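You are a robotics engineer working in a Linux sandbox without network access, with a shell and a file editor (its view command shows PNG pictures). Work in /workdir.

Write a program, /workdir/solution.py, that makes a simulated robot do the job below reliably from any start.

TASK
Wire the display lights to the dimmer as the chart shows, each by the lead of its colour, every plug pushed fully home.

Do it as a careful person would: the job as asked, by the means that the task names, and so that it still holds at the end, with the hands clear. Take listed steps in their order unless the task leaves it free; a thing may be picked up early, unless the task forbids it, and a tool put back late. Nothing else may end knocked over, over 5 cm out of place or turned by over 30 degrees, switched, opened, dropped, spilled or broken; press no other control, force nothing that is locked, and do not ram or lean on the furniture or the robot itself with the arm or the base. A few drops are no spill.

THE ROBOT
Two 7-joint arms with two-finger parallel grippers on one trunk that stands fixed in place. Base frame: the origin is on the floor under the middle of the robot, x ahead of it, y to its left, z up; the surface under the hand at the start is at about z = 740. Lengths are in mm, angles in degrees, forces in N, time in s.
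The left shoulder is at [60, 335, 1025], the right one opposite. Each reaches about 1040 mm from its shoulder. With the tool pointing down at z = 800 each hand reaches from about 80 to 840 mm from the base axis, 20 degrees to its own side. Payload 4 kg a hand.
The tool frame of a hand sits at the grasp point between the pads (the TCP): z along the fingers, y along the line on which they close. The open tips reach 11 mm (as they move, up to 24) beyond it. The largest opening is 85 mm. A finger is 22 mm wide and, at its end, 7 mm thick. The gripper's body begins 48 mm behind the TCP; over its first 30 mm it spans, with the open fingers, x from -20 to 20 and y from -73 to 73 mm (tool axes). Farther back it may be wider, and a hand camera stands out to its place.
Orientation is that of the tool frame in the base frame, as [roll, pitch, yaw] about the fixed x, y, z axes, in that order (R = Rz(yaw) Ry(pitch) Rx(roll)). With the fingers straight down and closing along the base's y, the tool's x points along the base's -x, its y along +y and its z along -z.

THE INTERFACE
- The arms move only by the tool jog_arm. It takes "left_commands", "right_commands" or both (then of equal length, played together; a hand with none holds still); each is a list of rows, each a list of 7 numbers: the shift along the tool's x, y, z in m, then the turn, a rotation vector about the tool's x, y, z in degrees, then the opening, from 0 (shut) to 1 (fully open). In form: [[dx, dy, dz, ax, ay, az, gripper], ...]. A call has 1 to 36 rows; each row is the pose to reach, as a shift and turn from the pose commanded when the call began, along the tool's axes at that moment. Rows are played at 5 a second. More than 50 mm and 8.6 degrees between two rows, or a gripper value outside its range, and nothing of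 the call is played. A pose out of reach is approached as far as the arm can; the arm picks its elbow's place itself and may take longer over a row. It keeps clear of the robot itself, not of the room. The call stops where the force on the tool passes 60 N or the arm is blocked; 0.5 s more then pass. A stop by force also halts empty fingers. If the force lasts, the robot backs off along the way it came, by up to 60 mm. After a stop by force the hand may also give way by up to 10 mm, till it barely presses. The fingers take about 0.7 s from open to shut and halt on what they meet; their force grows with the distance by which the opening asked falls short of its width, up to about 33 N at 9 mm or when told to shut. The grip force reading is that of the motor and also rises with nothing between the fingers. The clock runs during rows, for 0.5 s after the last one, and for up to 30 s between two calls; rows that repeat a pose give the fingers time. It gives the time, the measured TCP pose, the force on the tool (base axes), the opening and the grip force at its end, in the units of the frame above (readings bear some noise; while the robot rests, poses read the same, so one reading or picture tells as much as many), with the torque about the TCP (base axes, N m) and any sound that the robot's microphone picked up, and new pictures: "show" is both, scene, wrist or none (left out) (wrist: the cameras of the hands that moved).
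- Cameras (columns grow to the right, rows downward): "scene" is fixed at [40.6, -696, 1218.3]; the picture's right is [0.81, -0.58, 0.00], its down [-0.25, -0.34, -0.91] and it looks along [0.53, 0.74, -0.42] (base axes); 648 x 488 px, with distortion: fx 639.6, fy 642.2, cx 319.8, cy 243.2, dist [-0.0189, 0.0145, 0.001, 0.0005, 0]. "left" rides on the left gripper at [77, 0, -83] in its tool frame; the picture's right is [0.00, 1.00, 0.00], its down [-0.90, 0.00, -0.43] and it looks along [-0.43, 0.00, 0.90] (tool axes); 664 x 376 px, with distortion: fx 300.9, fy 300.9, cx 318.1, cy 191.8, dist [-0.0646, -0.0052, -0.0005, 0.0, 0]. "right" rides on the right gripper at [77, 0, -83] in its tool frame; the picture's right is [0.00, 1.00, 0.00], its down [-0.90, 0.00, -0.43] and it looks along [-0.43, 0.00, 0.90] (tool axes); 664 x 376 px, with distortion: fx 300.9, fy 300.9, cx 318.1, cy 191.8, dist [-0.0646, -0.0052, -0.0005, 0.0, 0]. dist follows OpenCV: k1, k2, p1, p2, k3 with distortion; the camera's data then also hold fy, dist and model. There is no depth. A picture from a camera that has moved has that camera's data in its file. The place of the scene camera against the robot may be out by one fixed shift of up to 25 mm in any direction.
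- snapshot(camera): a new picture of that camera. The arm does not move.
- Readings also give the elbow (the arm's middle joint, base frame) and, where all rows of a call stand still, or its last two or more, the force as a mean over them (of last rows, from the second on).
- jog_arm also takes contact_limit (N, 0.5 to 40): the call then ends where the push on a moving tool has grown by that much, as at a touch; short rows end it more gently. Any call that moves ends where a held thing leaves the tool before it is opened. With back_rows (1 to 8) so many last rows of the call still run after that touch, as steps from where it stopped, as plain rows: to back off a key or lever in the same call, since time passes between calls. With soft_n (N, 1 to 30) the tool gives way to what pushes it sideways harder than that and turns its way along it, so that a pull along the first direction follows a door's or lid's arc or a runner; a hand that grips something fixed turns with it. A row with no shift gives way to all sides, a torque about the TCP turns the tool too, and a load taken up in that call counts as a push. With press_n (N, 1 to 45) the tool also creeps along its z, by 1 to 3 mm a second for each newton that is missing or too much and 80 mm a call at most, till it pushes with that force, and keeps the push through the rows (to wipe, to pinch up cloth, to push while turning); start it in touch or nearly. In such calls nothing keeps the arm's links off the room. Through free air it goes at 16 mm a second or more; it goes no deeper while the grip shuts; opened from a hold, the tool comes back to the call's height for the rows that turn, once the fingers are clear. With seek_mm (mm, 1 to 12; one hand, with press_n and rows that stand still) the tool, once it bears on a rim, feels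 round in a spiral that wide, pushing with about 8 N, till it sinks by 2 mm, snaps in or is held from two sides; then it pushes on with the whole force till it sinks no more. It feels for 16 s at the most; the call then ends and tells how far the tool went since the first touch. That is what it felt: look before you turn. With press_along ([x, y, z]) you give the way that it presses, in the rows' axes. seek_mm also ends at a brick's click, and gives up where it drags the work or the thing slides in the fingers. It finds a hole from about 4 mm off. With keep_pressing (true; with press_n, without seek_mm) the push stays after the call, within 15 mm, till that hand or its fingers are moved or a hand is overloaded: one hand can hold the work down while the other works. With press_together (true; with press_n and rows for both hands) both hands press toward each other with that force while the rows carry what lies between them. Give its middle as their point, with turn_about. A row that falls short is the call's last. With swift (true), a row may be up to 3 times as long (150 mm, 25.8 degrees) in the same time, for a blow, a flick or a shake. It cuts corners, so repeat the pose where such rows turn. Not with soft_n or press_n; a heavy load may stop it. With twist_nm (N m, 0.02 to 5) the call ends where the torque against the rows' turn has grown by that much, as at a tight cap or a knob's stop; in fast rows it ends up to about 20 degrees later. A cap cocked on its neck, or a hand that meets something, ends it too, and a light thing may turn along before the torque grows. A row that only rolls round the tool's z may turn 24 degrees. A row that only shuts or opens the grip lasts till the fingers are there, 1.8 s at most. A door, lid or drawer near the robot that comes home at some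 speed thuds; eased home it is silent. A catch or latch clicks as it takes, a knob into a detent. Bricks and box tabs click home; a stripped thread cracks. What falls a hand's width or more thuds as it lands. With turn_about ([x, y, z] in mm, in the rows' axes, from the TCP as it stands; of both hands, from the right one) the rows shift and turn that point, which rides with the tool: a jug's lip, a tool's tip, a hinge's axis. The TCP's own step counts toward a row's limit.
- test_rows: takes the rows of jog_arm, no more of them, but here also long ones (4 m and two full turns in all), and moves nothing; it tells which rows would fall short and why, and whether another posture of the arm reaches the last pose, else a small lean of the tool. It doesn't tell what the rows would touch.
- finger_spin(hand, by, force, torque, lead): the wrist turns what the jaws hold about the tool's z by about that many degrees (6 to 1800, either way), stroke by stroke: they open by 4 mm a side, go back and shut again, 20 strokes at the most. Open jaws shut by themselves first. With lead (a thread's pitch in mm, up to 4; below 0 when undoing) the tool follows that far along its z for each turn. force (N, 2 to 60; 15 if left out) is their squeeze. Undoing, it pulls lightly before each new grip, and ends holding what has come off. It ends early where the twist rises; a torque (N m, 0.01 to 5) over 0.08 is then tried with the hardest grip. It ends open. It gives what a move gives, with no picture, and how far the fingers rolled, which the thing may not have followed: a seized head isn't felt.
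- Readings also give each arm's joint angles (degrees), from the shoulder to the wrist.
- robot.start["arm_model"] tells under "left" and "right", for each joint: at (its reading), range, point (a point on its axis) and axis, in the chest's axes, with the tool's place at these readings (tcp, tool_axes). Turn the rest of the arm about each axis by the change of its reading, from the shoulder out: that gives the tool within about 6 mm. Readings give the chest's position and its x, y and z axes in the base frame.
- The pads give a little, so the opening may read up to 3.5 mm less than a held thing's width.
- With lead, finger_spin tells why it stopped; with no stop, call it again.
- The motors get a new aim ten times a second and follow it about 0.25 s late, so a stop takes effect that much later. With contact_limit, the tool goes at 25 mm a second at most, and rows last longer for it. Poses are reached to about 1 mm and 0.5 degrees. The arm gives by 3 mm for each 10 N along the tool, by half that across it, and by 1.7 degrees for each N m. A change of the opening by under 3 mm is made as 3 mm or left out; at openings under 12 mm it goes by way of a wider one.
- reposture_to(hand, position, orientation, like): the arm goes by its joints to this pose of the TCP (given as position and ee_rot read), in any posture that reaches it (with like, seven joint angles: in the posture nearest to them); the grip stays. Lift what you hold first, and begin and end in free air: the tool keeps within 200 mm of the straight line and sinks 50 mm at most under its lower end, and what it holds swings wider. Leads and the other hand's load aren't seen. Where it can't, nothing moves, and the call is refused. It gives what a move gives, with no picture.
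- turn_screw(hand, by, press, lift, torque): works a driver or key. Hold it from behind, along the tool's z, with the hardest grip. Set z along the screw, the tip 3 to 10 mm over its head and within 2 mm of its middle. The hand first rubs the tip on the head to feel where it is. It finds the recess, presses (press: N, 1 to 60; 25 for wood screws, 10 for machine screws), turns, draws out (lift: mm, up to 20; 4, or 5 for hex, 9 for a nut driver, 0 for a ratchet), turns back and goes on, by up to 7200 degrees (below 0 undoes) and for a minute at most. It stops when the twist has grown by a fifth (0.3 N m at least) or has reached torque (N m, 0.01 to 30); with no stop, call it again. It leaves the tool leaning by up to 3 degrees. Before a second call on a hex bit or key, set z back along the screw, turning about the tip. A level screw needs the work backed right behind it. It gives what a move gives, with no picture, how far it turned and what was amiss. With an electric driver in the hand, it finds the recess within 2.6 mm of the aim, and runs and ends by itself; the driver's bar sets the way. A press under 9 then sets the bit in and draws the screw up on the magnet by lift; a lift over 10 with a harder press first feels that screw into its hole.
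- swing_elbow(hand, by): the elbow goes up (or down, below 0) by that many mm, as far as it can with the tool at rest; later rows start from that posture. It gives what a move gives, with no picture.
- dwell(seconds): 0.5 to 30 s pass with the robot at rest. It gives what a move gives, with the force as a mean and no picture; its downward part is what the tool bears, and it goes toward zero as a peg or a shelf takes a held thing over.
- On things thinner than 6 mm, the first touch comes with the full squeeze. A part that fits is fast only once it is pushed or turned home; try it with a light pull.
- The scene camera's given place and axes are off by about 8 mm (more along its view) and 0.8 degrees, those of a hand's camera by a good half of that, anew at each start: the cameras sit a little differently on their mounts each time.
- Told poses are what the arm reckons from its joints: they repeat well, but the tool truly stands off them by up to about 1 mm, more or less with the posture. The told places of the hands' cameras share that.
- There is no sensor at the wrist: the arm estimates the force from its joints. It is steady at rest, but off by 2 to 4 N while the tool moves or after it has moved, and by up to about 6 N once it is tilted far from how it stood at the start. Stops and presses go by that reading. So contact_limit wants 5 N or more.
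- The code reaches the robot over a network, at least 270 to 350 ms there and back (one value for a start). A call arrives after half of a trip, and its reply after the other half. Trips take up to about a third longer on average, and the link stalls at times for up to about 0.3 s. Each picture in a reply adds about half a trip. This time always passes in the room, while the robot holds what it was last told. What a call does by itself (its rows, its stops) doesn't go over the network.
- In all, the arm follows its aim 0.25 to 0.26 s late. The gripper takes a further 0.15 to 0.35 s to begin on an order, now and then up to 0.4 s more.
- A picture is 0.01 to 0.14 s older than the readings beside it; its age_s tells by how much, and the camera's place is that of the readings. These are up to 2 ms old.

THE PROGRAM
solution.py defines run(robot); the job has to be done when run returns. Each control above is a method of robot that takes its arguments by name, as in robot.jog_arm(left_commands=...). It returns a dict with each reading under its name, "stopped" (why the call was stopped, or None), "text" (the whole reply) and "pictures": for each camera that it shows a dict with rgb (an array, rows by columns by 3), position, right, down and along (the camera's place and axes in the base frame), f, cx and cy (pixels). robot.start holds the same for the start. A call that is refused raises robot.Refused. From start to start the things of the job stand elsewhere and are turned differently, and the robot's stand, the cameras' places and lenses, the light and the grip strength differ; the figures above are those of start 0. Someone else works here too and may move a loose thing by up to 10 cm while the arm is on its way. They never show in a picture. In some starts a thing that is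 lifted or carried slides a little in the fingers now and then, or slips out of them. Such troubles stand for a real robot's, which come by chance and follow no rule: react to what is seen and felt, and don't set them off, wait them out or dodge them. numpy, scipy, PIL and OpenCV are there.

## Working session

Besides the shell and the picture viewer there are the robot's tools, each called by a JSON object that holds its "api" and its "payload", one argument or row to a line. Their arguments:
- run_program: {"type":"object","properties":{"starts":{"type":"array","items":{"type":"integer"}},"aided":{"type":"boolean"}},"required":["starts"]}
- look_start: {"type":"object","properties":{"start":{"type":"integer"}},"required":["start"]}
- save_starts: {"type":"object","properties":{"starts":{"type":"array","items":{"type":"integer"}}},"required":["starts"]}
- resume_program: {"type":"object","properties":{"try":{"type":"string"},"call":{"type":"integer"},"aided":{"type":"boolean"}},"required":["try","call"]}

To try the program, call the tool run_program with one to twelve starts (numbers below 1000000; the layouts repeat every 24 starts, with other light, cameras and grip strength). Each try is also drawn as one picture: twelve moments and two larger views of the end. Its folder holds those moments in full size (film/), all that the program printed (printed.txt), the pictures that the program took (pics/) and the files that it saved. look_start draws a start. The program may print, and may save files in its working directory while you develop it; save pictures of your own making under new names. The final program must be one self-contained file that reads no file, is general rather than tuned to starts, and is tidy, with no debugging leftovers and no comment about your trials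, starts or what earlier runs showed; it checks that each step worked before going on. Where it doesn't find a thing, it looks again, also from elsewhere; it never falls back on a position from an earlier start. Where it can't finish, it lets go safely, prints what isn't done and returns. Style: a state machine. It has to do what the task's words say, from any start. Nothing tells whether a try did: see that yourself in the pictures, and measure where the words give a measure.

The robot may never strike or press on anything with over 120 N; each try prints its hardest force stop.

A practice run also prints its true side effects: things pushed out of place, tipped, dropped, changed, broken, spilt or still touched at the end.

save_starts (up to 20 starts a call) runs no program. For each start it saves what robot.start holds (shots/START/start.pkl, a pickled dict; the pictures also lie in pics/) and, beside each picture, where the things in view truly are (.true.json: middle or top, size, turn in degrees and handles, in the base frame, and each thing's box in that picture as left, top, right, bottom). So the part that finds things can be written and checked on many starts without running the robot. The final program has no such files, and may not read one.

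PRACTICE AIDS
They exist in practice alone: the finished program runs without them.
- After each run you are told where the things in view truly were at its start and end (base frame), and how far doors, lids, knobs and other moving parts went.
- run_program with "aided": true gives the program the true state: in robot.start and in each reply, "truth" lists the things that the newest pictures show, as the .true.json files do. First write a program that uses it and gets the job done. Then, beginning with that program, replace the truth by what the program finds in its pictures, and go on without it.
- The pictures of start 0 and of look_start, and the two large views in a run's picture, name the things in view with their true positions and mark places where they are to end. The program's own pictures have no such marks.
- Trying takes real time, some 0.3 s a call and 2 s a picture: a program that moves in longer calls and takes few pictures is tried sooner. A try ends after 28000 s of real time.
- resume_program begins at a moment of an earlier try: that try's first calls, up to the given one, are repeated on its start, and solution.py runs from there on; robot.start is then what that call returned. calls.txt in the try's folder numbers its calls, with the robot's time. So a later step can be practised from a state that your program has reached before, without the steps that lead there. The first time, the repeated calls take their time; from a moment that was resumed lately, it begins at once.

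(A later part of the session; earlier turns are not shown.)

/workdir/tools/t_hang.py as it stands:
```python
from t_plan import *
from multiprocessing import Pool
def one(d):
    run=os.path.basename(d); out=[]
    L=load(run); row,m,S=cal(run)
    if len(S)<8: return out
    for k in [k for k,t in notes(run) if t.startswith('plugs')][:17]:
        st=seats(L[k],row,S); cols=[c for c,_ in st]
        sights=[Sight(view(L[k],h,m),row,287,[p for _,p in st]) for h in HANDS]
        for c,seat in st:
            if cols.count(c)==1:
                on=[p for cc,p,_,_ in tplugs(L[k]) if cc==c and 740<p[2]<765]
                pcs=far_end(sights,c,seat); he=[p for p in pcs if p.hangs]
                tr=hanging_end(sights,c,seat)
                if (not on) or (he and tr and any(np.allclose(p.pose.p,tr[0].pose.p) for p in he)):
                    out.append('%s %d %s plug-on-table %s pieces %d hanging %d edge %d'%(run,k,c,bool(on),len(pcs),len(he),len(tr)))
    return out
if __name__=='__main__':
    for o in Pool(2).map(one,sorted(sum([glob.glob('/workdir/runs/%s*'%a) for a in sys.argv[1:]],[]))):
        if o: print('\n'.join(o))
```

```bash
cd /workdir && sed -n 1,420p src/70_job.py
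```

```text
# ---------------------------------------------------------------------------
# The job, as a state machine: each state is a method that returns the next.
# ---------------------------------------------------------------------------

TRAVEL_HEIGHT = TABLE + 225.0       # of an empty hand's TCP: above all that stands in the row
HOVER = 70.0                        # of the last look before a grasp, above it
SEATED = 14.0                       # from the row's front to the middle of a plug that is home
RUN_UP, ENTERED = 17.0, 4.0         # from home: where a push begins, and where the tip is surely in the socket
TOUCH, SNAG = 8.0, 14.0             # forces at which the fingers have met something, and a carried lead is caught
EMPTY = 0.6                         # shut fingers that read less than this hold nothing
PUSHES = (28.0, 40.0)
LEVELLING = ((21.0, 45.0), (21.0, 20.0))    # the pitch and roll that a hand makes up for: at best, and with less room
HAULS = ((SNAG, ((0, 25), (0, 50), (0, 72), (60, 45), (62, 10))),     # force, and angles sideways and upward
         (22.0, ((25, 20), (50, 25), (62, 35), (62, 10))))
SPAN = 385.0                        # between its plugs, a lead hangs just clear of the table
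SOCKET_VIEWS = ((400, 0, 22), (280, 0, 22), (150, 0, 22), (130, -32, 18), (60, 32, 18), (10, 0, 10))  # aside, yaw, lean
SURVEYS = ((195, 215), (140, 120), (240, 165), (130, 290), (180, 150))   # cameras: back from the row, and to each side
MOST_ROUNDS = 72


@dataclass(eq=False)
class Move:
    """What is to be done with one plug, and the socket that it is meant for."""
    grasp: Grasp
    socket: Socket
    purpose: Purpose
    held: Pose = None               # the plug, in the tool's axes
    width: float = 0.0              # of what the fingers shut on
    tilt: Tilt = Tilt()             # with which the plug lay, and so sits in the fingers
    askew: bool = False             # the plug has turned out not to sit true in the fingers
    place: Pose = None              # at which the plug is to be laid down

    @property
    def hand(self):
        return self.grasp.hand

    def tool_for(self, plug_pose):
        return plug_pose @ self.held.inverse()

    def levelling(self, plug_pose):
        """The same, with the tool turned to make up for the plug's tilt. A round tip goes in at any roll."""
        tilt = self.tilt if self.grasp.piece.width > PLUG_HEIGHT else replace(self.tilt, roll=0.0)
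        return self.tool_for(plug_pose @ tilt.pose.inverse())


class Job:
    def __init__(self, robot):
        self.arms = Arms(robot)
        self.row, self.depth, self.row_views, self.sockets, self.wiring = None, 0.0, [], [], {}
        self.sights, self.pieces, self.buried, self.move = [], [], Counter(), None
        self.doubtful, self.to_reseat, self.presses = {}, [], Counter()
        self.tries, self.failed_grasps, self.used_places, self.on_edge = Counter(), [], [], {}

    def note(self, *words):
        getattr(self.arms.robot, "note", lambda *a: None)(*words)

    def run(self):
        state = self.take_posture
        while state:
            self.tries[state.__name__] += 1
            self.note("STATE", state.__name__)
            state = state()

    # ----- getting to know the room -----

    def take_posture(self):
        self.arms.move(**{hand: [self.free_places(hand)[0]] for hand in HANDS})
        return self.locate_row if all(self.assume(hand, Posture.INWARD) for hand in HANDS) else self.finish

    def locate_row(self):
        x, y, lean = [(360, 190, 12), (300, 250, 10), (440, 160, 15)][self.tries["locate_row"] - 1]
        self.arms.move(look=True, **{hand: [camera_over([x, SIDE[hand] * y, 1150], 0, lean)] for hand in HANDS})
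        self.arms.mounts.update({hand: level_pose(np.zeros(3), 0.0) for hand in HANDS})
        self.row, self.row_views, self.tries["measure_sockets"] = find_row(self.arms.views.values()), [], 0
        if self.row:
            return self.measure_sockets
        return self.locate_row if self.tries["locate_row"] < 3 else self.finish

    def measure_sockets(self):
        again = self.tries["measure_sockets"] - 1
        distance, drop = 215 + 25 * again, 42 - 3 * again
        for hand in HANDS:
            side = SIDE[hand]
            self.park(OTHER[hand])
            for along, yaw, lean in SOCKET_VIEWS:
                aim = self.row.apply([0.0, side * (along + 45 * again), SOCKET_HEIGHT])
                yaw = self.row.yaw + side * yaw
                sight = turn("z", yaw) @ turn("y", drop + (22 - lean) * 0.8)[:, 0]
                self.row_views.append(self.look(hand, aim - distance * sight, yaw, lean))
        self.row, self.sockets = measure_row(self.row, self.row_views, self.arms.mounts)
        self.note("row", self.row.p.round(1), round(self.row.yaw, 2), [(s.kind[0], round(float(s.along), 1), len(s.sightings)) for s in self.sockets])
        if len(self.sockets) == 8:
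            return self.read_chart
        if len(self.sockets) >= 4 and again < 2:
            return self.measure_sockets
        return self.locate_row if self.tries["locate_row"] < 3 else self.finish

    def read_chart(self):
        views = [("right", -80, -30, 450, 28), ("left", -80, 30, 450, 28), ("right", -40, -110, 400, 35),
                 ("left", -40, 110, 400, 35), ("right", -130, 0, 400, 38), ("left", -130, 0, 500, 22)]
        hand, ahead, aside, height, lean = views[self.tries["read_chart"] - 1]
        self.park(OTHER[hand])
        view = self.look(hand, self.row.apply([ahead, self.middle + aside, height]), self.row.yaw, lean)
        wiring, match = read_wiring(view, self.row, self.sockets)
        self.note("chart", round(match, 2), {c: [round(s.along - self.middle) for s in ss] for c, ss in wiring.items()})
        if match > 0.8 - 0.03 * (self.tries["read_chart"] - 1):
            self.wiring = wiring
            return self.survey
        return self.read_chart if self.tries["read_chart"] < len(views) else self.finish

    # ----- one plug after the other -----

    def survey(self):
        """Looks over the table with both hands; from another place after each setback, or if a plug is missing."""
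        if self.to_reseat:
            return self.reseat
        if self.tries["survey"] > MOST_ROUNDS:
            return self.finish
        if all(socket.filled for socket in self.sockets) or "pop" in self.arms.heard:
            return self.inspect
        if not all(self.assume(hand, Posture.INWARD) for hand in HANDS):
            return self.finish
        self.arms.openings.update(left=FULL_OPENING, right=FULL_OPENING)
        self.sights = []
        for again in (0, 1):
            back, apart = SURVEYS[(self.tries["setback"] + again) % len(SURVEYS)]
            spots = {hand: self.row.apply([-back, self.middle + SIDE[hand] * apart, 370.0]) for hand in HANDS}
            self.arms.move(look=True, **{hand: [within_reach(hand, camera_over(spot, self.row.yaw, -9))]
                                         for hand, spot in spots.items()})
            self.depth = max(self.depth, table_depth(self.arms.views.values(), self.row))
            self.sights += [self.sight(hand) for hand in HANDS]
            self.find_leads()
            if sum(piece.is_plug for piece in self.pieces) == sum(not socket.filled for socket in self.sockets):
                break
        self.note("buried", dict(self.buried), len(self.sights))
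        self.note("plugs", " ".join("%s %d,%d,%d %.2f%s" % (p.colour[:3], *p.pose.p[:2], p.pose.yaw, p.score, "!" * int(p.urgent)) for p in self.pieces if p.is_plug))
        return self.choose

    def choose(self):
        self.move = self.best_move(self.pieces)
        if self.move is None:
            self.tries.update(("setback", "in vain"))
            return self.inspect if self.tries["in vain"] <= len(SURVEYS) else self.finish
        self.tries["approach"] = self.tries["anew"] = self.tries["in vain"] = 0
        self.presses, self.doubtful = Counter(), {}
        return self.approach

    def approach(self):
        """Hovers over the piece and looks again: it may lie otherwise than it seemed, or have been moved."""
        arms, hand, piece = self.arms, self.move.hand, self.move.grasp.piece
        self.note("move", hand, piece.colour, piece.pose.p[:2].round(), round(piece.pose.yaw), "arc", piece.arc, "shift", (grasp := self.move.grasp).shift, "lean", grasp.lean, "roll", grasp.roll, grasp.posture.name[0], "about", grasp.about, "pin", grasp.pinched, "trod", grasp.trodden, "for", self.move.purpose.name, round(self.move.socket.along - self.middle))
        if not self.hover():
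            return self.give_up_grasp
        sight = self.sight(hand)
        if piece.is_plug:
            seen = [plug for plug in self.loose_plugs([sight], piece.colour)
                    if np.linalg.norm(plug.pose.p - piece.pose.p) < 30][:1]
            seen += [part for plug in seen for part in follow_cord([sight], plug, 100.0)[::2]]
        else:
            seen = sight.cord_near(piece)
        self.note("seen", len(seen), [(p.pose.p.round(1).tolist(), round(p.pose.yaw, 1), round(p.score, 2)) for p in seen[:1]])
        move = self.best_move(seen, planned=self.move)
        if move is None:
            return self.give_up_grasp
        self.move = move
        leeway = (24.0 if move.purpose in (Purpose.LAY, Purpose.COMB) else 12.0) * self.tries["approach"] ** 0.5
        if (move.hand == hand and move.grasp.posture is arms.posture(hand)
                and arms.is_at(hand, move.grasp.tool.shifted(UP * HOVER), leeway, leeway)):
            return self.gauge if move.purpose is Purpose.INSERT else self.descend
        return self.approach if self.tries["approach"] < 3 else self.give_up_grasp

    def gauge(self):
        """Looks at the plug from both sides as well, since its stiff cord can tip it up or roll it over."""
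        arms, move, hand, grasp = self.arms, self.move, self.move.hand, self.move.grasp
        here, views = arms.pose(hand), [grasp.piece.sight.view]
        for side in (1, -1):
            places = [here.nudged([0, side * aside, 0, 0, 0, 0]) for aside in (110, 80, 50)]
            places = [place for place in places if self.can_stand(grasp, place)]
            if places and arms.go(hand, places[0], look=True):
                views.append(arms.views[hand])
        arms.go(hand, here)
        tilt = tilt_of(grasp.piece, views)
        grasps = [replace(grasp, lean=lean) for lean in (grasp.lean, 10.0, 20.0, 0.0)]
        moves = [replace(move, grasp=each, held=each.held, tilt=tilt.at_most(*limits))
                 for limits in LEVELLING for each in grasps]
        self.move = next(filter(self.can_seat, moves), replace(move, purpose=Purpose.LAY, askew=True))
        self.note("gauged", len(views), grasp.piece.colour, grasp.piece.pose.p.round(2).tolist(), round(grasp.piece.pose.yaw, 2), tilt, self.move.tilt, self.move.grasp.lean, self.move.purpose.name)
        return self.descend

    def descend(self):
        """Lowers the fingers to both sides of the piece."""
        arms, move = self.arms, self.move
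        hand, grasp, tool = move.hand, move.grasp, move.grasp.tool
        arms.openings[hand] = grasp.opening
        arms.go(hand, tool.shifted(UP * 22))
        arms.feel(hand, tool, TOUCH, stride=4.5)
        self.note("grip", "arc", grasp.piece.arc, "shift", grasp.shift, "lean", grasp.lean, "roll", grasp.roll, "pin", grasp.pinched, "trod", grasp.trodden, "for", self.move.purpose.name, "short", round(arms.pose(hand).p[2] - tool.p[2], 1))
        if not arms.is_at(hand, tool, 4.5, 4.0):
            return self.give_up_grasp
        return self.comb if move.purpose is Purpose.COMB else self.grip

    def comb(self):
        """Draws the open fingers along a plug, which pushes off a cord that lies across it."""
        arms, hand, grasp = self.arms, self.move.hand, self.move.grasp
        start, stroke = arms.pose(hand), grasp.piece.pose.R[:, 0] * grasp.stroke
        arms.feel(hand, start.shifted(stroke), TOUCH, stride=5.0)
        eased = start.shifted(0.8 * (arms.pose(hand).p - start.p))
        arms.go(hand, eased, eased.shifted(UP * 35), stride=15.0)
        self.failed_grasps.append(grasp)
        return self.take_anew(replace(grasp, shift=GRIP_SHIFT, stroke=0.0))

    def grip(self):
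        """Shuts the fingers, and tells by their width what they hold."""
        arms, move = self.arms, self.move
        hand, grasp, piece = move.hand, move.grasp, move.grasp.piece
        move.held = grasp.held_at(arms.pose(hand).p[2])
        arms.set_opening(hand, 0.0)
        move.width = arms.width(hand)
        self.note("gripped", move.width)
        if not piece.is_plug:
            return (self.haul if piece.hangs else self.lift) if EMPTY < move.width < 6.0 else self.give_up_grasp
        flat, narrow = (abs(move.width - width) < 1.3 for width in (piece.width, PLUG_HEIGHT))
        if move.purpose is Purpose.PRESS:
            move.socket.filled = move.width > CORD_WIDTH + 3
            return self.push if flat else self.give_up_grasp
        self.on_edge[piece.colour] = [piece.pose] if narrow and not flat else []
        if (flat or narrow) and piece.on_edge == flat:
            arms.set_opening(hand, grasp.opening)
            arms.go(hand, arms.pose(hand).shifted(UP * 35), stride=15.0)
            return self.take_anew(grasp)
        if not self.is_aslant():
            move.tilt = move.tilt.unrolled()
        if not (flat or narrow or move.tilt.roll):
            if not (self.is_aslant() and piece.width > PLUG_HEIGHT and grasp.pinched < PINCH):
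                return self.give_up_grasp
            move.purpose, move.askew = Purpose.LAY, not grasp.roll
        return self.ease_off if grasp.roll else self.lift

    def ease_off(self):
        """Moves a plug off the row, but not past its lead's other plug: crossed ends would twist the lead."""
        arms, move = self.arms, self.move
        move.place = next(filter(self.has_room, places_beside(move.grasp.piece, self.sights)), None)
        if move.place is None:
            return self.lift
        arms.go(move.hand, arms.pose(move.hand).shifted(UP * 15), stride=8.0)
        return self.lay_down

    def give_up_grasp(self):
        self.note("give up", self.arms.reply["stopped"])
        self.failed_grasps.append(self.move.grasp)
        self.tries["setback"] += 1
        self.let_go()
        self.retreat(OTHER[self.move.hand])
        return self.survey

    def haul(self):
        """Draws a hanging plug onto the table: its cord is raised toward the lead's socket and laid to one side."""
        arms, hand, grasp = self.arms, self.move.hand, self.move.grasp
        start, seat = arms.pose(hand), self.seat(max(self.wiring[grasp.piece.colour], key=lambda each: each.filled))
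        radius = 0.85 * np.linalg.norm(grasp.point - seat.p)
        self.note("haul", round(radius))
        force, route = HAULS[(self.tries["haul"] - 1) % len(HAULS)]
        way = [seat.apply(radius * turn("z", 180.0 - SIDE[hand] * swing) @ turn("y", -rise)[:, 0])
               for swing, rise in route]
        self.failed_grasps.append(grasp)
        arms.tow(hand, *[within_reach(hand, start.shifted(point - grasp.point)) for point in way], force=force)
        arms.feel(hand, self.off_the_row(arms.pose(hand)).at_height(start.p[2] + 5.0), TOUCH, stride=5.0)
        return self.release

    def lift(self):
        """Draws the plug out from under whatever lies on its front, and raises it clear of the other leads."""
        arms, move = self.arms, self.move
        grasp, start, laying = move.grasp, arms.pose(move.hand), move.purpose is Purpose.LAY
        draw = 0.0 if grasp.shift > 0 else 35.0 if laying else 15.0
        drawn = start.shifted(UP * 5 - grasp.piece.pose.R[:, 0] * draw)
        if not self.is_clear(grasp, drawn):
            drawn = start.shifted(UP * 5)
        lifted = self.off_the_row(drawn.shifted(UP * ((38.0 if laying else CARRY_HEIGHT) - 11.0)))
        if arms.tow(move.hand, drawn, lifted, force=SNAG) and self.is_holding() and not laying:
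            return self.carry if move.purpose is Purpose.INSERT else self.hand_over
        return self.lay_down

    def hand_over(self):
        """The hands meet at a right angle about the plug, so that the second one gets it by its narrow sides."""
        arms, move, taker = self.arms, self.move, self.move.grasp.taker
        meeting = self.row @ level_pose([-140.0, self.row.local(np.zeros(3))[1], 200.0], 0.0)
        given, taken = (meeting.nudged([0, 0, 0, -45.0 * SIDE[hand], 0, 0]) for hand in (move.hand, taker.hand))
        offered = move.tool_for(given.nudged([0, 0, (PLUG_HEIGHT - taker.piece.width) / 2, 0, 0, 0]))
        if not (arms.tow(move.hand, offered, force=SNAG) and self.is_holding() and arms.is_at(move.hand, offered)):
            return self.lay_down
        passed = Move(taker, move.socket, Purpose.INSERT, taker.held, taker.piece.width)
        tool = passed.tool_for(taken)
        arms.openings[taker.hand] = taker.opening
        arms.go(taker.hand, tool.nudged([0, 0, -120, 0, 0, 0]), tool.nudged([0, 0, -30, 0, 0, 0]), look=True)
        arms.feel(taker.hand, tool, TOUCH, stride=4.5)
        self.note("met", tool.step_to(arms.pose(taker.hand)).round(1), offered.step_to(arms.pose(move.hand)).round(1), arms.reply["stopped"], arms.joints("left"), arms.joints("right"))
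        if arms.is_at(taker.hand, tool):
            arms.set_opening(taker.hand, 0.0)
        self.note("taken", arms.width(taker.hand))
        self.move, spare = (passed, move) if abs(arms.width(taker.hand) - passed.width) < 1.3 else (move, passed)
        arms.set_opening(spare.hand, spare.grasp.opening)
        arms.go(spare.hand, arms.pose(spare.hand).nudged([0, 0, -120, 0, 0, 0]), stride=20.0)
        self.park(spare.hand)
        arms.go(self.move.hand, self.move.tool_for(meeting))
        return self.carry if self.move is passed and self.is_holding() else self.lay_down

    def carry(self):
        """Takes the plug to its socket.

        A lead whose other end is home is raised, so that it sweeps nothing along, unless another one holds it down.
        """
        arms, hand, arrived = self.arms, self.move.hand, False
        goal = self.drawn_up(self.tool_at(0.0))
        for anchor in self.seated(self.wiring[self.move.grasp.piece.colour]):
            bend = (anchor.p + self.seat(self.move.socket).p) / 2 - self.row.R[:, 0] * 200.0
            over = self.off_the_row(arms.pose(hand)), Pose(bend, goal.R)
            wide = within_reach(hand, goal.shifted(-self.row.R[:, 0] * 120.0))
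            arrived = arms.tow(hand, *[self.aloft(hand, pose, anchor) for pose in over], wide, goal, force=SNAG)
        if not arrived and self.is_holding():
            arrived = arms.tow(hand, within_reach(hand, arms.pose(hand).at_height(goal.p[2])), goal, force=SNAG)
        return self.align if arrived and self.is_holding() else self.lay_down

    def align(self):
        """Brings the plug down in front of its socket."""
        arms, hand = self.arms, self.move.hand
        if arms.go(hand, self.tool_at(45.0).shifted(UP * 12), self.tool_at(RUN_UP + 1), stride=20.0):
            arms.go(hand, self.tool_at(RUN_UP))
        return self.push if self.is_holding() and arms.is_at(hand, self.tool_at(RUN_UP)) else self.withdraw

    def push(self):
        """Pushes the plug in until it snaps home; harder if it has entered but not snapped."""
        arms, hand = self.arms, self.move.hand
        arms.heard.discard("snap")
        for force in PUSHES:
            arms.feel(hand, self.tool_at(-force), force, stride=(self.gap() + force) / 20)
            self.note("pushed", force, "gap", round(self.gap(), 1), "off", self.row.R.T.dot(arms.pose(hand).p - self.tool_at(0).p).round(1), sorted(arms.heard), arms.reply["stopped"] and arms.reply["stopped"][:30], arms.reply[hand + "_force"])
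            if self.has_snapped() or self.gap() > ENTERED or not self.is_holding():
                break
        if self.has_snapped() or self.move.purpose is Purpose.PRESS:
            self.move.socket.filled = True
            return self.release
        in_line = np.abs(self.offset()[1:]).max() < 3.0 and self.gap() > -2.5
        return self.search if self.is_holding() and in_line else self.withdraw

    def search(self):
        """Backs off, and feels round for the socket's mouth with the plug's tip."""
        arms, move, hand = self.arms, self.move, self.move.hand
        arms.go(hand, self.tool_at(RUN_UP), stride=5.0)
        if not self.is_aslant():
            move.tilt = replace(move.tilt, roll=0.0)
        if not (arms.go(hand, self.tool_at(RUN_UP)) and self.is_holding()):
            return self.withdraw
        arms.feel(hand, self.tool_at(-5.0), 6.0, stride=2.0)
        arms.stay(hand, press_n=PUSHES[-1], press_along=(self.row.R[:, 0] @ arms.pose(hand).R).tolist(), seek_mm=5.0)
        self.note("sought", "gap", round(self.gap(), 1), "off", self.row.R.T.dot(arms.pose(hand).p - self.tool_at(0).p).round(1), sorted(arms.heard), arms.reply["stopped"], arms.reply[hand + "_force"])
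        self.move.socket.filled = self.has_snapped()
        return self.release if self.move.socket.filled else self.withdraw

    def withdraw(self):
        """Takes the plug away from its socket, to be laid level: a tip that rode up has forced the hand down."""
        arms, move = self.arms, self.move
        if self.gap() < RUN_UP - 5.0:
            pitch = np.clip(-3.5 * self.offset()[2], -20.0, 30.0)
            move.held = move.held.nudged([0, 0, -abs(pitch) / 7, 0, -pitch, 0])
        move.askew = any(self.tries[hand, move.socket] for hand in HANDS)
        self.tries[move.hand, move.socket] += 1
        drawn = arms.pose(move.hand).shifted(-self.row.R[:, 0] * 30)
        arms.go(move.hand, drawn, stride=5.0)
        if self.is_holding():
            arms.tow(move.hand, self.drawn_up(drawn), force=SNAG)
        return self.lay_down

    def lay_down(self):
        """Lays the plug on a clear part of the table, from where it will be taken anew."""
        arms, move = self.arms, self.move
        hand = move.hand
        if arms.width(hand) < EMPTY:
            self.note("lost", arms.width(hand), arms.reply["stopped"])
            return self.release
        self.note("lay", arms.width(hand), arms.reply["stopped"])
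        place = move.place or self.resting_place()
        self.note("place", place.p.round(), round(place.yaw))
        self.failed_grasps.append(move.grasp)
        self.used_places.append(place)
        tool = move.tool_for(place)
        self.on_edge[move.grasp.piece.colour] = [place] if move.grasp.piece.on_edge else []
        if not arms.tow(hand, tool.at_height(min(arms.pose(hand).p[2], tool.p[2] + 35.0)), force=SNAG):
            tool = arms.pose(hand).at_height(tool.p[2])
        arms.feel(hand, tool.shifted(UP * 0.5), TOUCH, stride=5.0)
        return self.release

    def release(self):
        arms, move = self.arms, self.move
        lost_at_socket = not self.is_holding() and self.gap() < 50.0
        if move.socket.filled:
            arms.set_opening(move.hand, move.grasp.opening)
            self.retreat(move.hand)
        else:
            self.let_go()
        return self.inspect if lost_at_socket else self.survey

    # ----- the end -----

    def inspect(self):
        """Looks at all sockets from above, for plugs that stand out, are missing, or are there unknown to it."""
        self.doubtful = {}
        self.arms.heard.discard("pop")
        for hand, sockets in zip(HANDS, (self.sockets[:4], self.sockets[:3:-1])):
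            self.park(OTHER[hand])
            self.arms.openings[hand] = FULL_OPENING
            for socket in sockets:
                view = self.look(hand, self.row.apply([-115.0, socket.along, 270.0]), self.row.yaw, 5.0)
                colour, width, seat = self.colour_of(socket), PLUG_WIDTH[socket.kind], self.seat(socket)
                out = standing_out(view, colour, width, seat)
                self.note("inspect", colour, socket.filled, out and round(out, 1))
                if (out is None or out > (0.0, 1.0, 2.5)[self.presses[socket]]) if socket.filled else out is not None:
                    pose = seat.nudged([-np.clip(out or 0.0, 0.0, 9.0), 0, 0, 0, 0, 0])
                    self.doubtful[socket] = Piece(colour, width, pose, 1.0, Sight(view, self.row, self.depth, []))
            self.retreat(hand)
        self.to_reseat = [socket for socket in self.doubtful if self.presses[socket] < 2]
```

```bash
cd /workdir && sed -n 420,700p src/70_job.py
```

```text
        self.to_reseat = [socket for socket in self.doubtful if self.presses[socket] < 2]
        return self.finish if all(socket.filled for socket in self.sockets) and not self.to_reseat else self.survey

    def reseat(self):
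        """Takes hold of a doubtful plug in its socket, to push it once more or to feel that it isn't there."""
        socket = self.to_reseat.pop()
        self.presses[socket] += 1
        grasps = [Grasp(hand, self.doubtful[socket], GRIP_SHIFT, lean) for lean in (0.0, 10.0, 20.0) for hand in HANDS]
        grasp = max(grasps, key=lambda grasp: (grasp.is_in_reach, -grasp.lean, SIDE[grasp.hand] * grasp.point[1]))
        self.move = Move(grasp, socket, Purpose.PRESS)
        return self.descend if self.hover() else self.give_up_grasp

    def finish(self):
        for hand in HANDS:
            self.park(hand)
        if not self.wiring:
            print("Not done: no lead is plugged in, as the sockets and the chart could not be made out.")
        for colour, sockets in self.wiring.items():
            for socket, name in zip(sockets, ("the dimmer", "its light")):
                if not socket.filled:
                    print(f"Not done: the {colour} lead is not plugged into {name}.")
                elif socket in self.doubtful:
                    print(f"Not sure: the {colour} lead was pushed into {name}, but does not look fully home.")

    # ----- sockets -----

    @property
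    def middle(self):
        return np.mean([socket.along for socket in self.sockets])

    @property
    def dimmer_is_full(self):
        return all(at_dimmer.filled for at_dimmer, _ in self.wiring.values())

    def colour_of(self, socket):
        return next(colour for colour, sockets in self.wiring.items() if socket in sockets)

    def seat(self, socket):
        """The pose of a plug that is home in this socket."""
        return self.row @ level_pose([-SEATED, socket.along, SOCKET_HEIGHT], 0.0)

    def seated(self, sockets):
        return [self.seat(socket) for socket in sockets if socket.filled]

    # ----- the hands -----

    def look(self, hand, position, yaw, lean):
        self.arms.go(hand, within_reach(hand, camera_over(position, yaw, lean)), look=True)
        return self.arms.views[hand]

    def sight(self, hand):
        return Sight(self.arms.views[hand], self.row, self.depth, self.seated(self.sockets))

    def is_clear(self, grasp, tool):
        return gripper_is_clear(tool, grasp.opening, self.row, self.seated(self.sockets))

    def can_stand(self, grasp, tool):
        """Whether the hand that makes this grasp has the reach and the room for this pose."""
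        return in_reach(grasp.hand, grasp.posture, tool) and self.is_clear(grasp, tool)

    def raised(self, hand, pose):
        return within_reach(hand, pose.at_height(max(pose.p[2], TRAVEL_HEIGHT)))

    def retreat(self, hand):
        """Draws a hand back along its fingers and up to the height at which it travels."""
        here = self.arms.pose(hand)
        if here.p[2] < TRAVEL_HEIGHT - 5:
            drawn = here.nudged([0, 0, -30, 0, 0, 0])
            self.arms.go(hand, drawn, self.raised(hand, Pose(drawn.p, tool_axes(tool_yaw(here)))))

    def let_go(self):
        """Spreads the fingers as they rise from among the leads, so that nothing wedges between them."""
        arms, hand, seated = self.arms, self.move.hand, self.seated(self.sockets)
        for rise in (25.0, 45.0, 55.0):
            here = arms.pose(hand)
            if here.p[2] > TABLE + 140.0:
                break
            roomy = [wide for wide in (70.0, 45.0) if gripper_is_clear(here, wide, self.row, seated)]
            opening = max(roomy, default=self.move.grasp.opening)
            if opening > arms.openings[hand]:
                arms.set_opening(hand, opening)
            if not arms.go(hand, within_reach(hand, here.nudged([0, 0, -rise, 0, 0, 0])), limit=TOUCH):
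                self.note("tangled", arms.reply[hand + "_force"])
                arms.go(hand, self.off_the_row(arms.pose(hand).shifted(self.row.R[:, 0] * 30)), limit=TOUCH)
        self.retreat(hand)

    def park(self, hand):
        parking = Pose(np.array([330.0, SIDE[hand] * 440.0, 1030.0]), tool_axes(SIDE[hand] * 20.0))
        if not self.arms.is_at(hand, parking):
            self.retreat(hand)
            self.arms.go(hand, parking)

    def free_places(self, hand):
        places = ((420, 300, 1080, 0), (450, 335, 1120, 20), (400, 250, 1060, 30), (380, 380, 1100, 45))
        return [Pose(np.array([x, SIDE[hand] * y, z], float), tool_axes(SIDE[hand] * yaw)) for x, y, z, yaw in places]

    def assume(self, hand, posture):
        """Brings an arm into this posture, high over its own side of the table; tells whether it is in it."""
        for pose in self.free_places(hand):
            if not self.arms.is_in(hand, posture):
                self.retreat(hand)
                self.arms.go(hand, pose)
                self.arms.change_posture(hand, pose, posture)
        return self.arms.is_in(hand, posture)

    def hover(self):
        """Brings the hand over the planned grasp and takes a picture; tells whether it got there."""
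        arms, hand, grasp = self.arms, self.move.hand, self.move.grasp
        goal = grasp.tool.shifted(UP * HOVER)
        way = [goal]
        if not (arms.is_at(hand, goal, 40.0, 25.0) and arms.is_in(hand, grasp.posture)):
            self.park(OTHER[hand])
            if not self.assume(hand, grasp.posture):
                return False
            way = [self.raised(hand, arms.pose(hand)), self.raised(hand, goal), goal]
        arms.openings[hand] = grasp.opening
        return arms.go(hand, *way, look=True) and arms.is_at(hand, goal, 8.0, 5.0)

    def take_anew(self, grasp):
        """The state that looks again at a plug over which the hand still stands."""
        self.move, self.tries["approach"] = replace(self.move, grasp=grasp), 0
        self.tries["anew"] += 1
        return self.approach if self.tries["anew"] < 4 else self.give_up_grasp

    def aloft(self, hand, tool, anchor):
        """This pose of the tool, raised until the lead that it holds hangs between it and the lead's other plug."""
        rise = np.sqrt(max(SPAN ** 2 - np.sum((tool.p - anchor.p)[:2] ** 2), CARRY_HEIGHT ** 2))
        return within_reach(hand, tool.at_height(anchor.p[2] + rise))

    def off_the_row(self, tool):
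        """This pose of the tool, drawn back from the row as far as is safe for turning."""
        return tool.shifted(-self.row.R[:, 0] * max(self.row.local(tool.p)[0] + TURNING_ROOM, 0.0))

    def drawn_up(self, tool):
        """The pose in which a plug is carried, in front of the socket at which the tool has this pose."""
        return self.off_the_row(tool.shifted(UP * (CARRY_HEIGHT - SOCKET_HEIGHT)))

    # ----- the held plug -----

    def is_holding(self):
        least = min(self.move.width, self.move.grasp.piece.width) - 2.0
        return max(least, EMPTY) < self.arms.width(self.move.hand) < self.move.width + 2.0

    def is_aslant(self):
        """Whether the fingers hold the plug by two edges rather than by two sides."""
        return 0.5 < self.arms.width(self.move.hand) - self.move.grasp.piece.width < 5.0

    def tool_at(self, gap):
        """The tool's pose that has the held plug in line with its socket, this far from home."""
        return self.move.levelling(self.seat(self.move.socket).nudged([-gap, 0, 0, 0, 0, 0]))

    def offset(self):
        """From where the tool would be with its plug home to where it is, in the row's axes."""
        return (self.arms.pose(self.move.hand).p - self.tool_at(0.0).p) @ self.row.R

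    def gap(self):
        return -self.offset()[0]

    def has_snapped(self):
        return "snap" in self.arms.heard and self.gap() < 12.0

    def has_room(self, place):
        """Whether the hand can lay its plug at this place."""
        hand, grasp, tool = self.move.hand, self.move.grasp, self.move.tool_for(place)
        swing = facing(hand, grasp.posture, tool) - facing(hand, grasp.posture, self.arms.pose(hand))
        return abs(swing) < 140 and self.can_stand(grasp, tool)

    def can_seat(self, move):
        """Whether the hand has the reach and the room to take a plug, and to hold it level before its socket."""
        grasp, home = move.grasp, move.levelling(self.seat(move.socket))
        return (grasp.is_in_reach and in_reach(move.hand, grasp.posture, home) and self.is_clear(grasp, grasp.tool)
                and self.is_clear(grasp, home.shifted(-self.row.R[:, 0] * 28.0)))

    def resting_place(self):
        """The best place that the hand can lay its plug at, if possible one that leads straight to the socket."""
        move, piece = self.move, self.move.grasp.piece
        now, anchors = self.arms.pose(move.hand) @ move.held, self.seated(self.wiring[piece.colour])
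        fallback = None
        for place in resting_places(now, piece, move.askew, self.sockets, self.sights, anchors, self.used_places):
            from_row = -self.row.local(move.tool_for(place).p)[0]
            if TURNING_ROOM - 10.0 < from_row < self.depth - 70.0 and self.has_room(place):
                if is_handy(place, self.seat(move.socket), piece.on_edge):
                    return place
                fallback = fallback or place
        return fallback or level_pose([*now.p[:2], TABLE + PLUG_HEIGHT / 2], now.yaw)

    # ----- finding and choosing -----

    def loose_plugs(self, sights, colour):
        width = PLUG_WIDTH[self.wiring[colour][0].kind]
        margin = 55.0 if self.dimmer_is_full else 100.0
        plugs = distinct(plug for sight in sights for plug in sight.plugs(colour, width))
        for plug in plugs:
            plug.on_edge = any(np.linalg.norm(plug.pose.p - pose.p) < 25 for pose in self.on_edge.get(colour, []))
            plug.urgent = plug.from_row < margin and abs(self.row.local(plug.pose.p)[1] - self.middle) < 130
        return plugs

    def find_leads(self):
        """Finds the loose plugs, the pieces of cord by which they can be fetched, and which lead lies under which."""
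        sights, self.pieces, strands = self.sights, [], []
        for colour, sockets in self.wiring.items():
            home = self.seated(sockets)
            if len(home) < 2:
                own = [[plug, *follow_cord(sights, plug, LEAD_LENGTH - 120.0 if home else LEAD_LENGTH / 2)]
                       for plug in self.loose_plugs(sights, colour)[:2 - len(home)]]
                self.pieces += [piece for strand in own for piece in strand[:1] + strand[1::2] if piece.arc < 180.0]
                self.pieces += [replace(piece, urgent=not own or own[0][0].urgent)
                                for seat in home for piece in far_end(sights, colour, seat)]
                if not home and len(own) < 2:
                    hanging = hanging_end(sights, colour, self.seat(sockets[0]))
                    self.pieces += [replace(piece, urgent=True) for piece in hanging]
                strands += own
        self.buried = underpasses(sights, strands)

    def is_tied(self, piece):
        """Whether this is a piece of cord that runs straight to a seated plug, which a pull on it would draw out."""
        ways = [piece.pose.local(seat.apply([-30.0, 0.0, 0.0])) for seat in self.seated(self.wiring[piece.colour])]
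        return not piece.is_plug and any(abs(aside) < ahead < 60.0 for ahead, aside, _ in ways)

    def best_move(self, pieces, planned=None):
        """The cheapest move with any of these pieces that the gripper has room for."""
        moves = [Move(grasp, socket, grasp.purpose(self.seat(socket)))
                 for piece in pieces if not self.is_tied(piece) for grasp in grasps_of(piece) if grasp.is_in_reach
                 for socket in ([planned.socket] if planned else self.wiring[piece.colour]) if not socket.filled]
        delay = lru_cache(maxsize=None)(self.delay)
        moves.sort(key=lambda move: self.cost(move) + (self.detour(move, planned) if planned
                                                       else delay(move.grasp.piece, move.socket)))
        return next((move for move in moves if all(self.is_clear(move.grasp, tool) for tool in move.grasp.ends)), None)

    def cost(self, move):
        failures = min(self.tries[move.hand, move.socket], 2)
        effort = {Purpose.LAY: 1.5, Purpose.COMB: 0.4}.get(move.purpose, 0.5 * failures)
        effort += 0.6 * (move.grasp.posture is not self.arms.posture(move.hand))
        return effort + move.grasp.awkwardness + sum(map(move.grasp.likeness, self.failed_grasps))

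    def detour(self, move, planned):
        """The cost of changing a plan when the hand is already over the piece; it grows with each look."""
        swing = abs(wrap(tool_yaw(move.grasp.tool) - tool_yaw(planned.grasp.tool)))
        change = 0.5 * (move.hand != planned.hand) + 0.5 * (swing > 90)
        return change * self.tries["approach"] ** 2 + np.linalg.norm(move.grasp.point - planned.grasp.point) / 120

    def covered(self, piece, socket):
        """How many loose plugs of other leads this lead is likely to come to lie on, once it is in this socket."""
        way = [self.seat(socket).apply([-45.0, 0.0, 0.0]), piece.pose.p]
        for anchor in self.seated(self.wiring[piece.colour]):
            aside = anchor.local(way[0])[1]
            way[1:] = anchor.apply([[-280.0 + abs(aside) / 4, 0.3 * aside, 0.0], [-125.0, 0.0, 0.0], [-45.0, 0.0, 0.0]])
        line = np.concatenate([np.linspace(start, end, 20) for start, end in zip(way, way[1:])])
        return sum(np.linalg.norm((line - other.pose.p)[:, :2], axis=1).min() < 28
                   for other in self.pieces if other.is_plug and other.colour != piece.colour)

    def is_just_laid(self, piece):
        """Whether this is the plug that the last move has laid ready."""
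        return (self.move.purpose is Purpose.LAY and piece.is_plug
                and any(np.linalg.norm(piece.pose.p - place.p) < 45 for place in self.used_places[-1:]))

    def delay(self, piece, socket):
        """The order of work. All leads go to the dimmer first, so that none can be swept off the table.

        Both there and at the lights, a plug that hangs from the table or is about to be covered goes first,
        leads that lie on top go before those under them, and plugs near the row before those farther off.
        """
        sockets = self.wiring[piece.colour]
        plugs = [other for other in self.pieces if other.is_plug and other.colour == piece.colour]
        distance = max((plug.from_row for plug in ([piece] if piece.is_plug else plugs)), default=200.0)
        buried = 1.5 * min(self.buried[piece.colour], 1) + 0.5 * min(self.buried[piece.colour], 3)
        begun = self.move is not None and self.move.socket is socket
        hangs = piece.hangs and len(plugs) + len(self.seated(sockets)) < 2
        haste = 8.0 * hangs + piece.urgent * (10.0 if distance < 55 else 8.0)
        curls = piece.is_plug and len(plugs) == 2 and would_curl(piece, plugs, socket, sockets)
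        if begun and self.is_just_laid(piece):
            haste, curls = 1.5 + 10.0 * self.move.grasp.piece.urgent, False
        if socket is sockets[1] and not self.dimmer_is_full:
            haste = -2.0
        return ((7.0 + buried if socket is sockets[1] else 0.4 * buried) + distance / 100
                + 0.8 * self.covered(piece, socket) + 1.0 * curls - 1.0 * begun - haste)


def run(robot):
    Job(robot).run()
```

```bash
cd /workdir && cat src/50_planning.py && cat dev/t_hang.py
```

```text
# ---------------------------------------------------------------------------
# Planning of grasps, and of places at which to lay a plug down
# ---------------------------------------------------------------------------

GRIP_SHIFT = -4.0                   # at best the pads hold a plug this far ahead of its middle
CARRY_HEIGHT = 85.0                 # of a carried plug, above the table
TURNING_ROOM = 110.0                # a hand this far from the row can turn freely
TRAIL = 120.0                       # a plug that is held by its cord trails at most this far from the fingers
PINCH = 8                           # an area of stray cord, in square mm, that spoils a grip
GIVING, TAKING = (16.0, -15.0), (-8.0, 15.0)        # shift and lean of the two hands in a hand-over
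ROLL = 15.0                         # beside the row, the gripper leans this far away from it
COMB_END = 22.0                     # a stroke along a plug ends this far past its middle


class Purpose(Enum):
    """What a hand goes down to a lead for."""
    INSERT = auto()                 # to take a plug to its socket
    HAND_OVER = auto()              # to pass a flat plug that stands on edge to the other hand, which takes it flat
    COMB = auto()                   # to push another cord off a plug
    LAY = auto()                    # to lay a plug where it can be taken better
    PRESS = auto()                  # to push a plug that is in its socket once more


@lru_cache(maxsize=None)
def gripper_points(opening):
    """Points all over the fingers, the gripper's body and its camera, in the tool's axes."""
    parts = [*finger_parts(opening), box((-45, 45), (-45, 45), (-200, -80)), box((-62, 0), (-30, 30), (-200, -100)),
             box((40, 104), (-27, 27), (-125, -58))]
    points = [a + (b - a) * share for part in parts for a, b in itertools.combinations(part, 2)
              for share in np.linspace(0, 1, 5)]
    return np.unique(np.round(points), axis=0)


def gripper_is_clear(tool, opening, row, seated):
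    """Whether the gripper keeps off the table, the boxes, what stands on them, and the plugs that are home."""
    x, y, z = row.local(tool.apply(gripper_points(opening))).T
    hits = (z < -3) | ((x > -3) & (z < 64)) | ((x > 20) & (z < 225))
    for pose in seated:
        hits |= (x > -42) & (np.abs(y - row.local(pose.p)[1]) < 11) & (np.abs(z - SOCKET_HEIGHT) < 9)
    return not hits.any()


def best_shift(plug):
    return GIVING[0] if plug.on_edge else GRIP_SHIFT


@dataclass(eq=False)
class Grasp:
    hand: str
    piece: Piece
    shift: float                    # along the piece, from its middle
    lean: float = 0.0
    roll: float = 0.0               # about the piece's length
    stroke: float = 0.0             # the fingers stay open and go this far along the piece
    about: float = 0.0              # 180 with the camera ahead of the piece
    posture: Posture = Posture.INWARD

    @property
    def opening(self):
        return self.piece.width + (14.0 if self.stroke else 7.0 if self.roll else 10.0 if self.piece.is_plug else 12.0)

    @cached_property
    def point(self):
        return self.piece.pose.apply([self.shift, 0.0, 0.0])

    @cached_property
    def plug_pose(self):
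        """The plug that is moved. Held by its cord, it is taken to trail straight ahead of the fingers."""
        return self.piece.pose.nudged([min(self.piece.arc, TRAIL), 0, (PLUG_HEIGHT - self.piece.height) / 2, 0, 0, 0])

    @cached_property
    def pinched(self):
        """The area of stray cord that would come between the pads."""
        return self.piece.stray_area(self.shift, 12, self.piece.width / 2 + (1.5 if self.piece.is_plug else 6.0))

    @cached_property
    def trodden(self):
        """The area of stray cord under and between the fingers."""
        return self.piece.stray_area(self.shift, 13, self.opening / 2 + 9)

    @cached_property
    def tool(self):
        """The tool's pose: its tips just off the table, or just above a cord that lies beside the plug."""
        axes = self.piece.pose.R @ turn("x", self.roll) @ tool_axes(self.about, self.lean)
        pads = np.concatenate([*finger_parts(self.piece.width)[::4], *finger_parts(self.opening)[::4]])
        lowest = (pads @ axes[2]).min()
        clearance = 0.5 if self.roll else 4.5 if self.piece.is_plug and self.trodden > PINCH else 1.3
        return Pose(self.point + axes[:, 2] * (clearance - self.piece.height / 2 - lowest) / axes[2, 2], axes)

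    @property
    def ends(self):
        """The tool's poses at both ends of its stroke."""
        return self.tool, self.tool.shifted(self.piece.pose.R[:, 0] * self.stroke)

    @property
    def held(self):
        return self.tool.inverse() @ self.plug_pose

    @property
    def taker(self):
        """The grasp with which the other hand would take over the plug."""
        return Grasp(OTHER[self.hand], replace(self.piece, on_edge=False), *TAKING)

    @property
    def is_in_reach(self):
        lifted = self.tool.shifted(UP * CARRY_HEIGHT)
        return all(in_reach(self.hand, self.posture, tool) for tool in (*self.ends, lifted))

    def reaches(self, seat):
        return in_reach(self.hand, self.posture, seat @ self.held.inverse())

    def held_at(self, height):
        """The plug in the tool's axes, if it lies on the table and the tool has come down to this height."""
        return self.tool.at_height(height).inverse() @ self.plug_pose

    def purpose(self, seat):
        """What this grasp is good for, with a plug that has to go to this seat."""
        if self.stroke:
            return Purpose.COMB
        if self.piece.is_plug and not (self.about or self.roll) and self.pinched < PINCH:
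            if self.piece.on_edge:
                if (self.shift, self.lean) == GIVING and self.taker.reaches(seat):
                    return Purpose.HAND_OVER
            elif GRIP_SHIFT - 5 <= self.shift <= GRIP_SHIFT and self.lean >= 0 and self.reaches(seat):
                return Purpose.INSERT
        return Purpose.LAY

    @property
    def awkwardness(self):
        """The cost of this grasp: for a poor hold, a slanted hand, other leads in the way and a doubtful sighting."""
        piece = self.piece
        if self.stroke:
            swept_on = piece.stray_area(-24.0 * np.sign(self.stroke), 7, piece.width / 2)
            hold = abs(self.stroke) / 200 + 0.25 * (self.stroke < 0) + self.trodden / 40 + min(swept_on / 15, 2.0)
        else:
            hold = abs(self.shift - best_shift(piece)) / 25 if piece.is_plug else 0.5 + piece.arc / 70
        slant = (abs(self.lean) + abs(self.roll)) / 30 + self.about / 300
        bulk = piece.stray_area(self.shift + self.stroke / 2, 11 + abs(self.stroke) / 2, self.opening / 2 + 7, True)
        crowding = self.pinched / PINCH + self.trodden / 100 + 4.0 * (self.trodden > 125 or bulk > 10)
        across = piece.hangs and SIDE[self.hand] * self.point[1] < 0
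        return hold + slant + crowding + 4.0 * max(0.8 - piece.score, 0.0) + 0.4 * across

    def likeness(self, other):
        """How much this grasp should be shunned because the other one has led to nothing."""
        if other.piece.colour != self.piece.colour or bool(other.stroke) != bool(self.stroke):
            return 0.0
        if self.stroke:
            same_plug = np.linalg.norm(other.piece.pose.p - self.piece.pose.p) < 30
            return 0.6 + 1.4 * (same_plug and other.stroke * self.stroke > 0)
        distance = np.linalg.norm(other.point - self.point)
        same_way = other.hand == self.hand and other.about == self.about
        return (distance < 26) * (0.8 + 1.0 * (distance < 8) + 0.6 * same_way)


def grasps_of(piece):
    """All the ways of taking a piece, or of combing a plug that is covered, that are worth a thought."""
    ways = [(0.0, lean) for lean in (0.0, 15.0, -15.0)]
    if piece.is_plug:
        shifts = (GRIP_SHIFT, GRIP_SHIFT - 5, 4.0, 10.0, GIVING[0], -14.0, -18.0)
        ways = [(shift, lean) for shift in shifts for lean in (0.0, 10.0, 20.0, GIVING[1])]
        if piece.from_row < 70.0:
            away = np.sign(piece.sight.row.R[:, 0] @ piece.pose.R[:, 1])
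            ways += [(shift, lean, away * ROLL) for shift, lean in ways]
        plain = Grasp("left", piece, best_shift(piece))
        if plain.pinched >= PINCH or plain.trodden > 50:
            ways += [(-way * before, lean, 0.0, way * (before + COMB_END)) for way in (1, -1)
                     for before in (16.0, 23.0, 30.0, 37.0, 44.0) for lean in (0.0, 15.0, -15.0)]
    grasps = [Grasp(hand, piece, *way, about=about) for hand in HANDS for way in ways for about in (0.0, 180.0)]
    return grasps + [replace(grasp, posture=Posture.OUTWARD) for grasp in grasps if piece.is_plug and not piece.on_edge
                     and not grasp.about and 70.0 < SIDE[grasp.hand] * piece.pose.yaw % 360.0 < 200.0]


def would_curl(plug, plugs, socket, sockets):
    """Whether a lead would get a loop in it: it lies smoothly if its left plug goes to its left socket."""
    leftward = sum(each.pose.R[:, 1] for each in plugs)
    left_plug = max(plugs, key=lambda each: each.pose.p @ leftward)
    return (plug is left_plug) != (socket is max(sockets, key=lambda each: each.along))


def is_handy(plug_pose, seat, on_edge):
    """Whether a plug can be taken from this pose straight to its seat: by one hand, or if it stands on edge by both."""
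    def grip(shift, lean):
        return Pose(np.array([shift, 0.0, 0.0]), tool_axes(0.0, lean)).nudged([0, 0, -20, 0, 0, 0])

    ways = [(GIVING, TAKING)] if on_edge else [((GRIP_SHIFT, lean),) * 2 for lean in (0.0, 10.0, 20.0)]
    return any(in_reach(hand, posture, plug_pose @ grip(*first), spare=35.0)
               and in_reach(OTHER[hand] if on_edge else hand, posture, seat @ grip(*last))
               for hand in HANDS for first, last in ways for posture in ([Posture.INWARD] if on_edge else Posture))


def places_beside(plug, sights):
    """Clear poses next to a plug, just far enough from the row for the upright gripper, the best first."""
    row = plug.sight.row
    yaw = wrap(plug.pose.yaw - row.yaw)
    if plug.from_row > 58.0 or abs(yaw) > 135.0:
        return []
    steps = lattice((-62.0, -68.0), row.local(plug.pose.p)[1] + np.arange(-60.0, 61.0, 10.0), (PLUG_HEIGHT / 2,),
                    (np.clip(yaw, -100.0, 100.0),))
    places = [pose_at(place) for place in places_around(row, steps)]
    costs = [max(Grasp("left", replace(plug, pose=place, sight=sight), GRIP_SHIFT).awkwardness for sight in sights)
             + np.linalg.norm(place.p - plug.pose.apply([45.0, 0.0, 0.0])) / 100 for place in places]
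    return [places[k] for k in np.argsort(costs) if costs[k] < 3.0]


def resting_places(now, piece, straighten, sockets, sights, anchors, used):
    """Poses at which to lay a held plug, the best first: near by, clear of other leads and within its lead's length.

    A plug that is held by its cord only follows well when it is drawn straight back.
    One that its cord has tilted comes to lie level where the cord is drawn out straight behind it.
    """
    arc, row = piece.arc, piece.sight.row
    steps = lattice(np.arange(-200.0, -119.0, 20.0), np.arange(sockets[-1].along - 60, sockets[0].along + 61, 20.0),
                    (PLUG_HEIGHT / 2,), (0, 25, -25, 50, -50, 75, -75, 100, -100, 135, -135))
    places = places_around(row, steps + [0.0, 0.0, 0.0, now.yaw - row.yaw])

    def way_from(point):
        """From this point to each place, as a complex number whose real axis is the plug's heading there."""
        return (places[:, :2] - point[:2]) @ [1, 1j] / np.exp(1j * np.radians(places[:, 3]))

    around = lattice(np.arange(-28.0, 29.0, 3.0), np.arange(-27.0, 28.0, 3.0), (-3,))
    clutter = np.max([rate(sight.view, sight.clutter, (around, np.full(len(around), 9.0)), places)
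                      for sight in sights], 0)
    moved = way_from(now.p)
    costs = clutter / 30 + np.abs(moved) / 100 + np.abs(steps[:, 3]) / 60
    if arc:
        costs += (np.abs(moved.imag) + 2 * np.maximum(moved.real + 50, 0)) * arc / 3000
    if straighten:
        drawn = way_from((anchors or [piece.pose])[0].apply([-150.0, 0.0, 0.0]))
        slack = np.maximum((340.0 if anchors else 240.0) - np.abs(drawn), 0)
        costs += np.abs(np.angle(drawn, deg=True)) / 15 + slack / 30
    fingers = placed(np.array([[-min(arc, TRAIL), 0.0, 0.0]]), places)[:, 0]
    tether = 0.72 * (LEAD_LENGTH - arc)
    costs += sum(np.maximum(np.linalg.norm(fingers - pose.p, axis=1) - tether, 0) / 4 for pose in anchors)
    costs += sum(1.0 * (np.linalg.norm(places[:, :3] - pose.p, axis=1) < 30) for pose in used)
    return [pose_at(place) for place in places[np.argsort(costs)[:600]]]



class DevJob(Job):
    hung=False
    def choose(self):
        if self.hung: return super().choose()
        self.hung=True; arms=self.arms
        plugs=[p for p in self.pieces if p.is_plug]
        def fitness(c):
            own=[p for p in plugs if p.colour==c]
            return abs(min(p.from_row for p in own)-95)+200*self.buried[c]+500*(len(own)<2)
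        colour=min(self.wiring,key=fitness); near,far=sorted([p for p in plugs if p.colour==colour],key=lambda p:p.from_row)
        gs=[g for g in grasps_of(far) if g.is_in_reach and g.posture is Posture.INWARD and not(g.stroke or g.about or g.lean or g.roll) and g.shift==GRIP_SHIFT and self.is_clear(g,g.tool)]
        g=max(gs,key=lambda g:-SIDE[g.hand]*far.pose.R[1,0])
        self.move=Move(g,self.wiring[colour][0],Purpose.LAY); h=g.hand
        self.hover(); self.descend(); arms.set_opening(h,0.0)
        up=arms.pose(h).shifted(UP*25); x=max(near.pose.p[0]-400,235); dy=np.sqrt(max(450**2-(near.pose.p[0]-x)**2,0))
        out=Pose(np.array([x,near.pose.p[1]+SIDE[h]*min(dy,220),up.p[2]]),up.R)
        arms.go(h,up,within_reach(h,out),limit=SNAG); self.note('HUNG',colour,arms.pose(h).p.round(),near.pose.p.round())
        arms.set_opening(h,60.0); arms.go(h,within_reach(h,arms.pose(h).shifted(UP*150))); self.retreat(h); arms.call('dwell',seconds=6)
        self.colour=colour; self.move=None
        return self.survey
    def finish(self):
        return None
    def survey(self):
        if self.arms.reply['time']>900 or self.hung and all(s.filled for s in self.wiring[self.colour]): return self.finish
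        if self.hung and self.wiring[self.colour][0].filled: return self.finish
        return super().survey()
def run(robot):
    robot=_Recorder(robot); job=DevJob(robot)
    try: job.run()
    finally:
        print({k:v for k,v in job.tries.items() if k in ('survey','haul','comb','hand_over','lay_down','give_up_grasp','withdraw','inspect','reseat')})
        robot.save(); _pk.dump(((job.row.p,job.row.R) if job.row else None,{h:(m.p,m.R) for h,m in job.arms.mounts.items()},[(s.kind,s.along) for s in job.sockets]),open('cal2.pkl','wb'))
```

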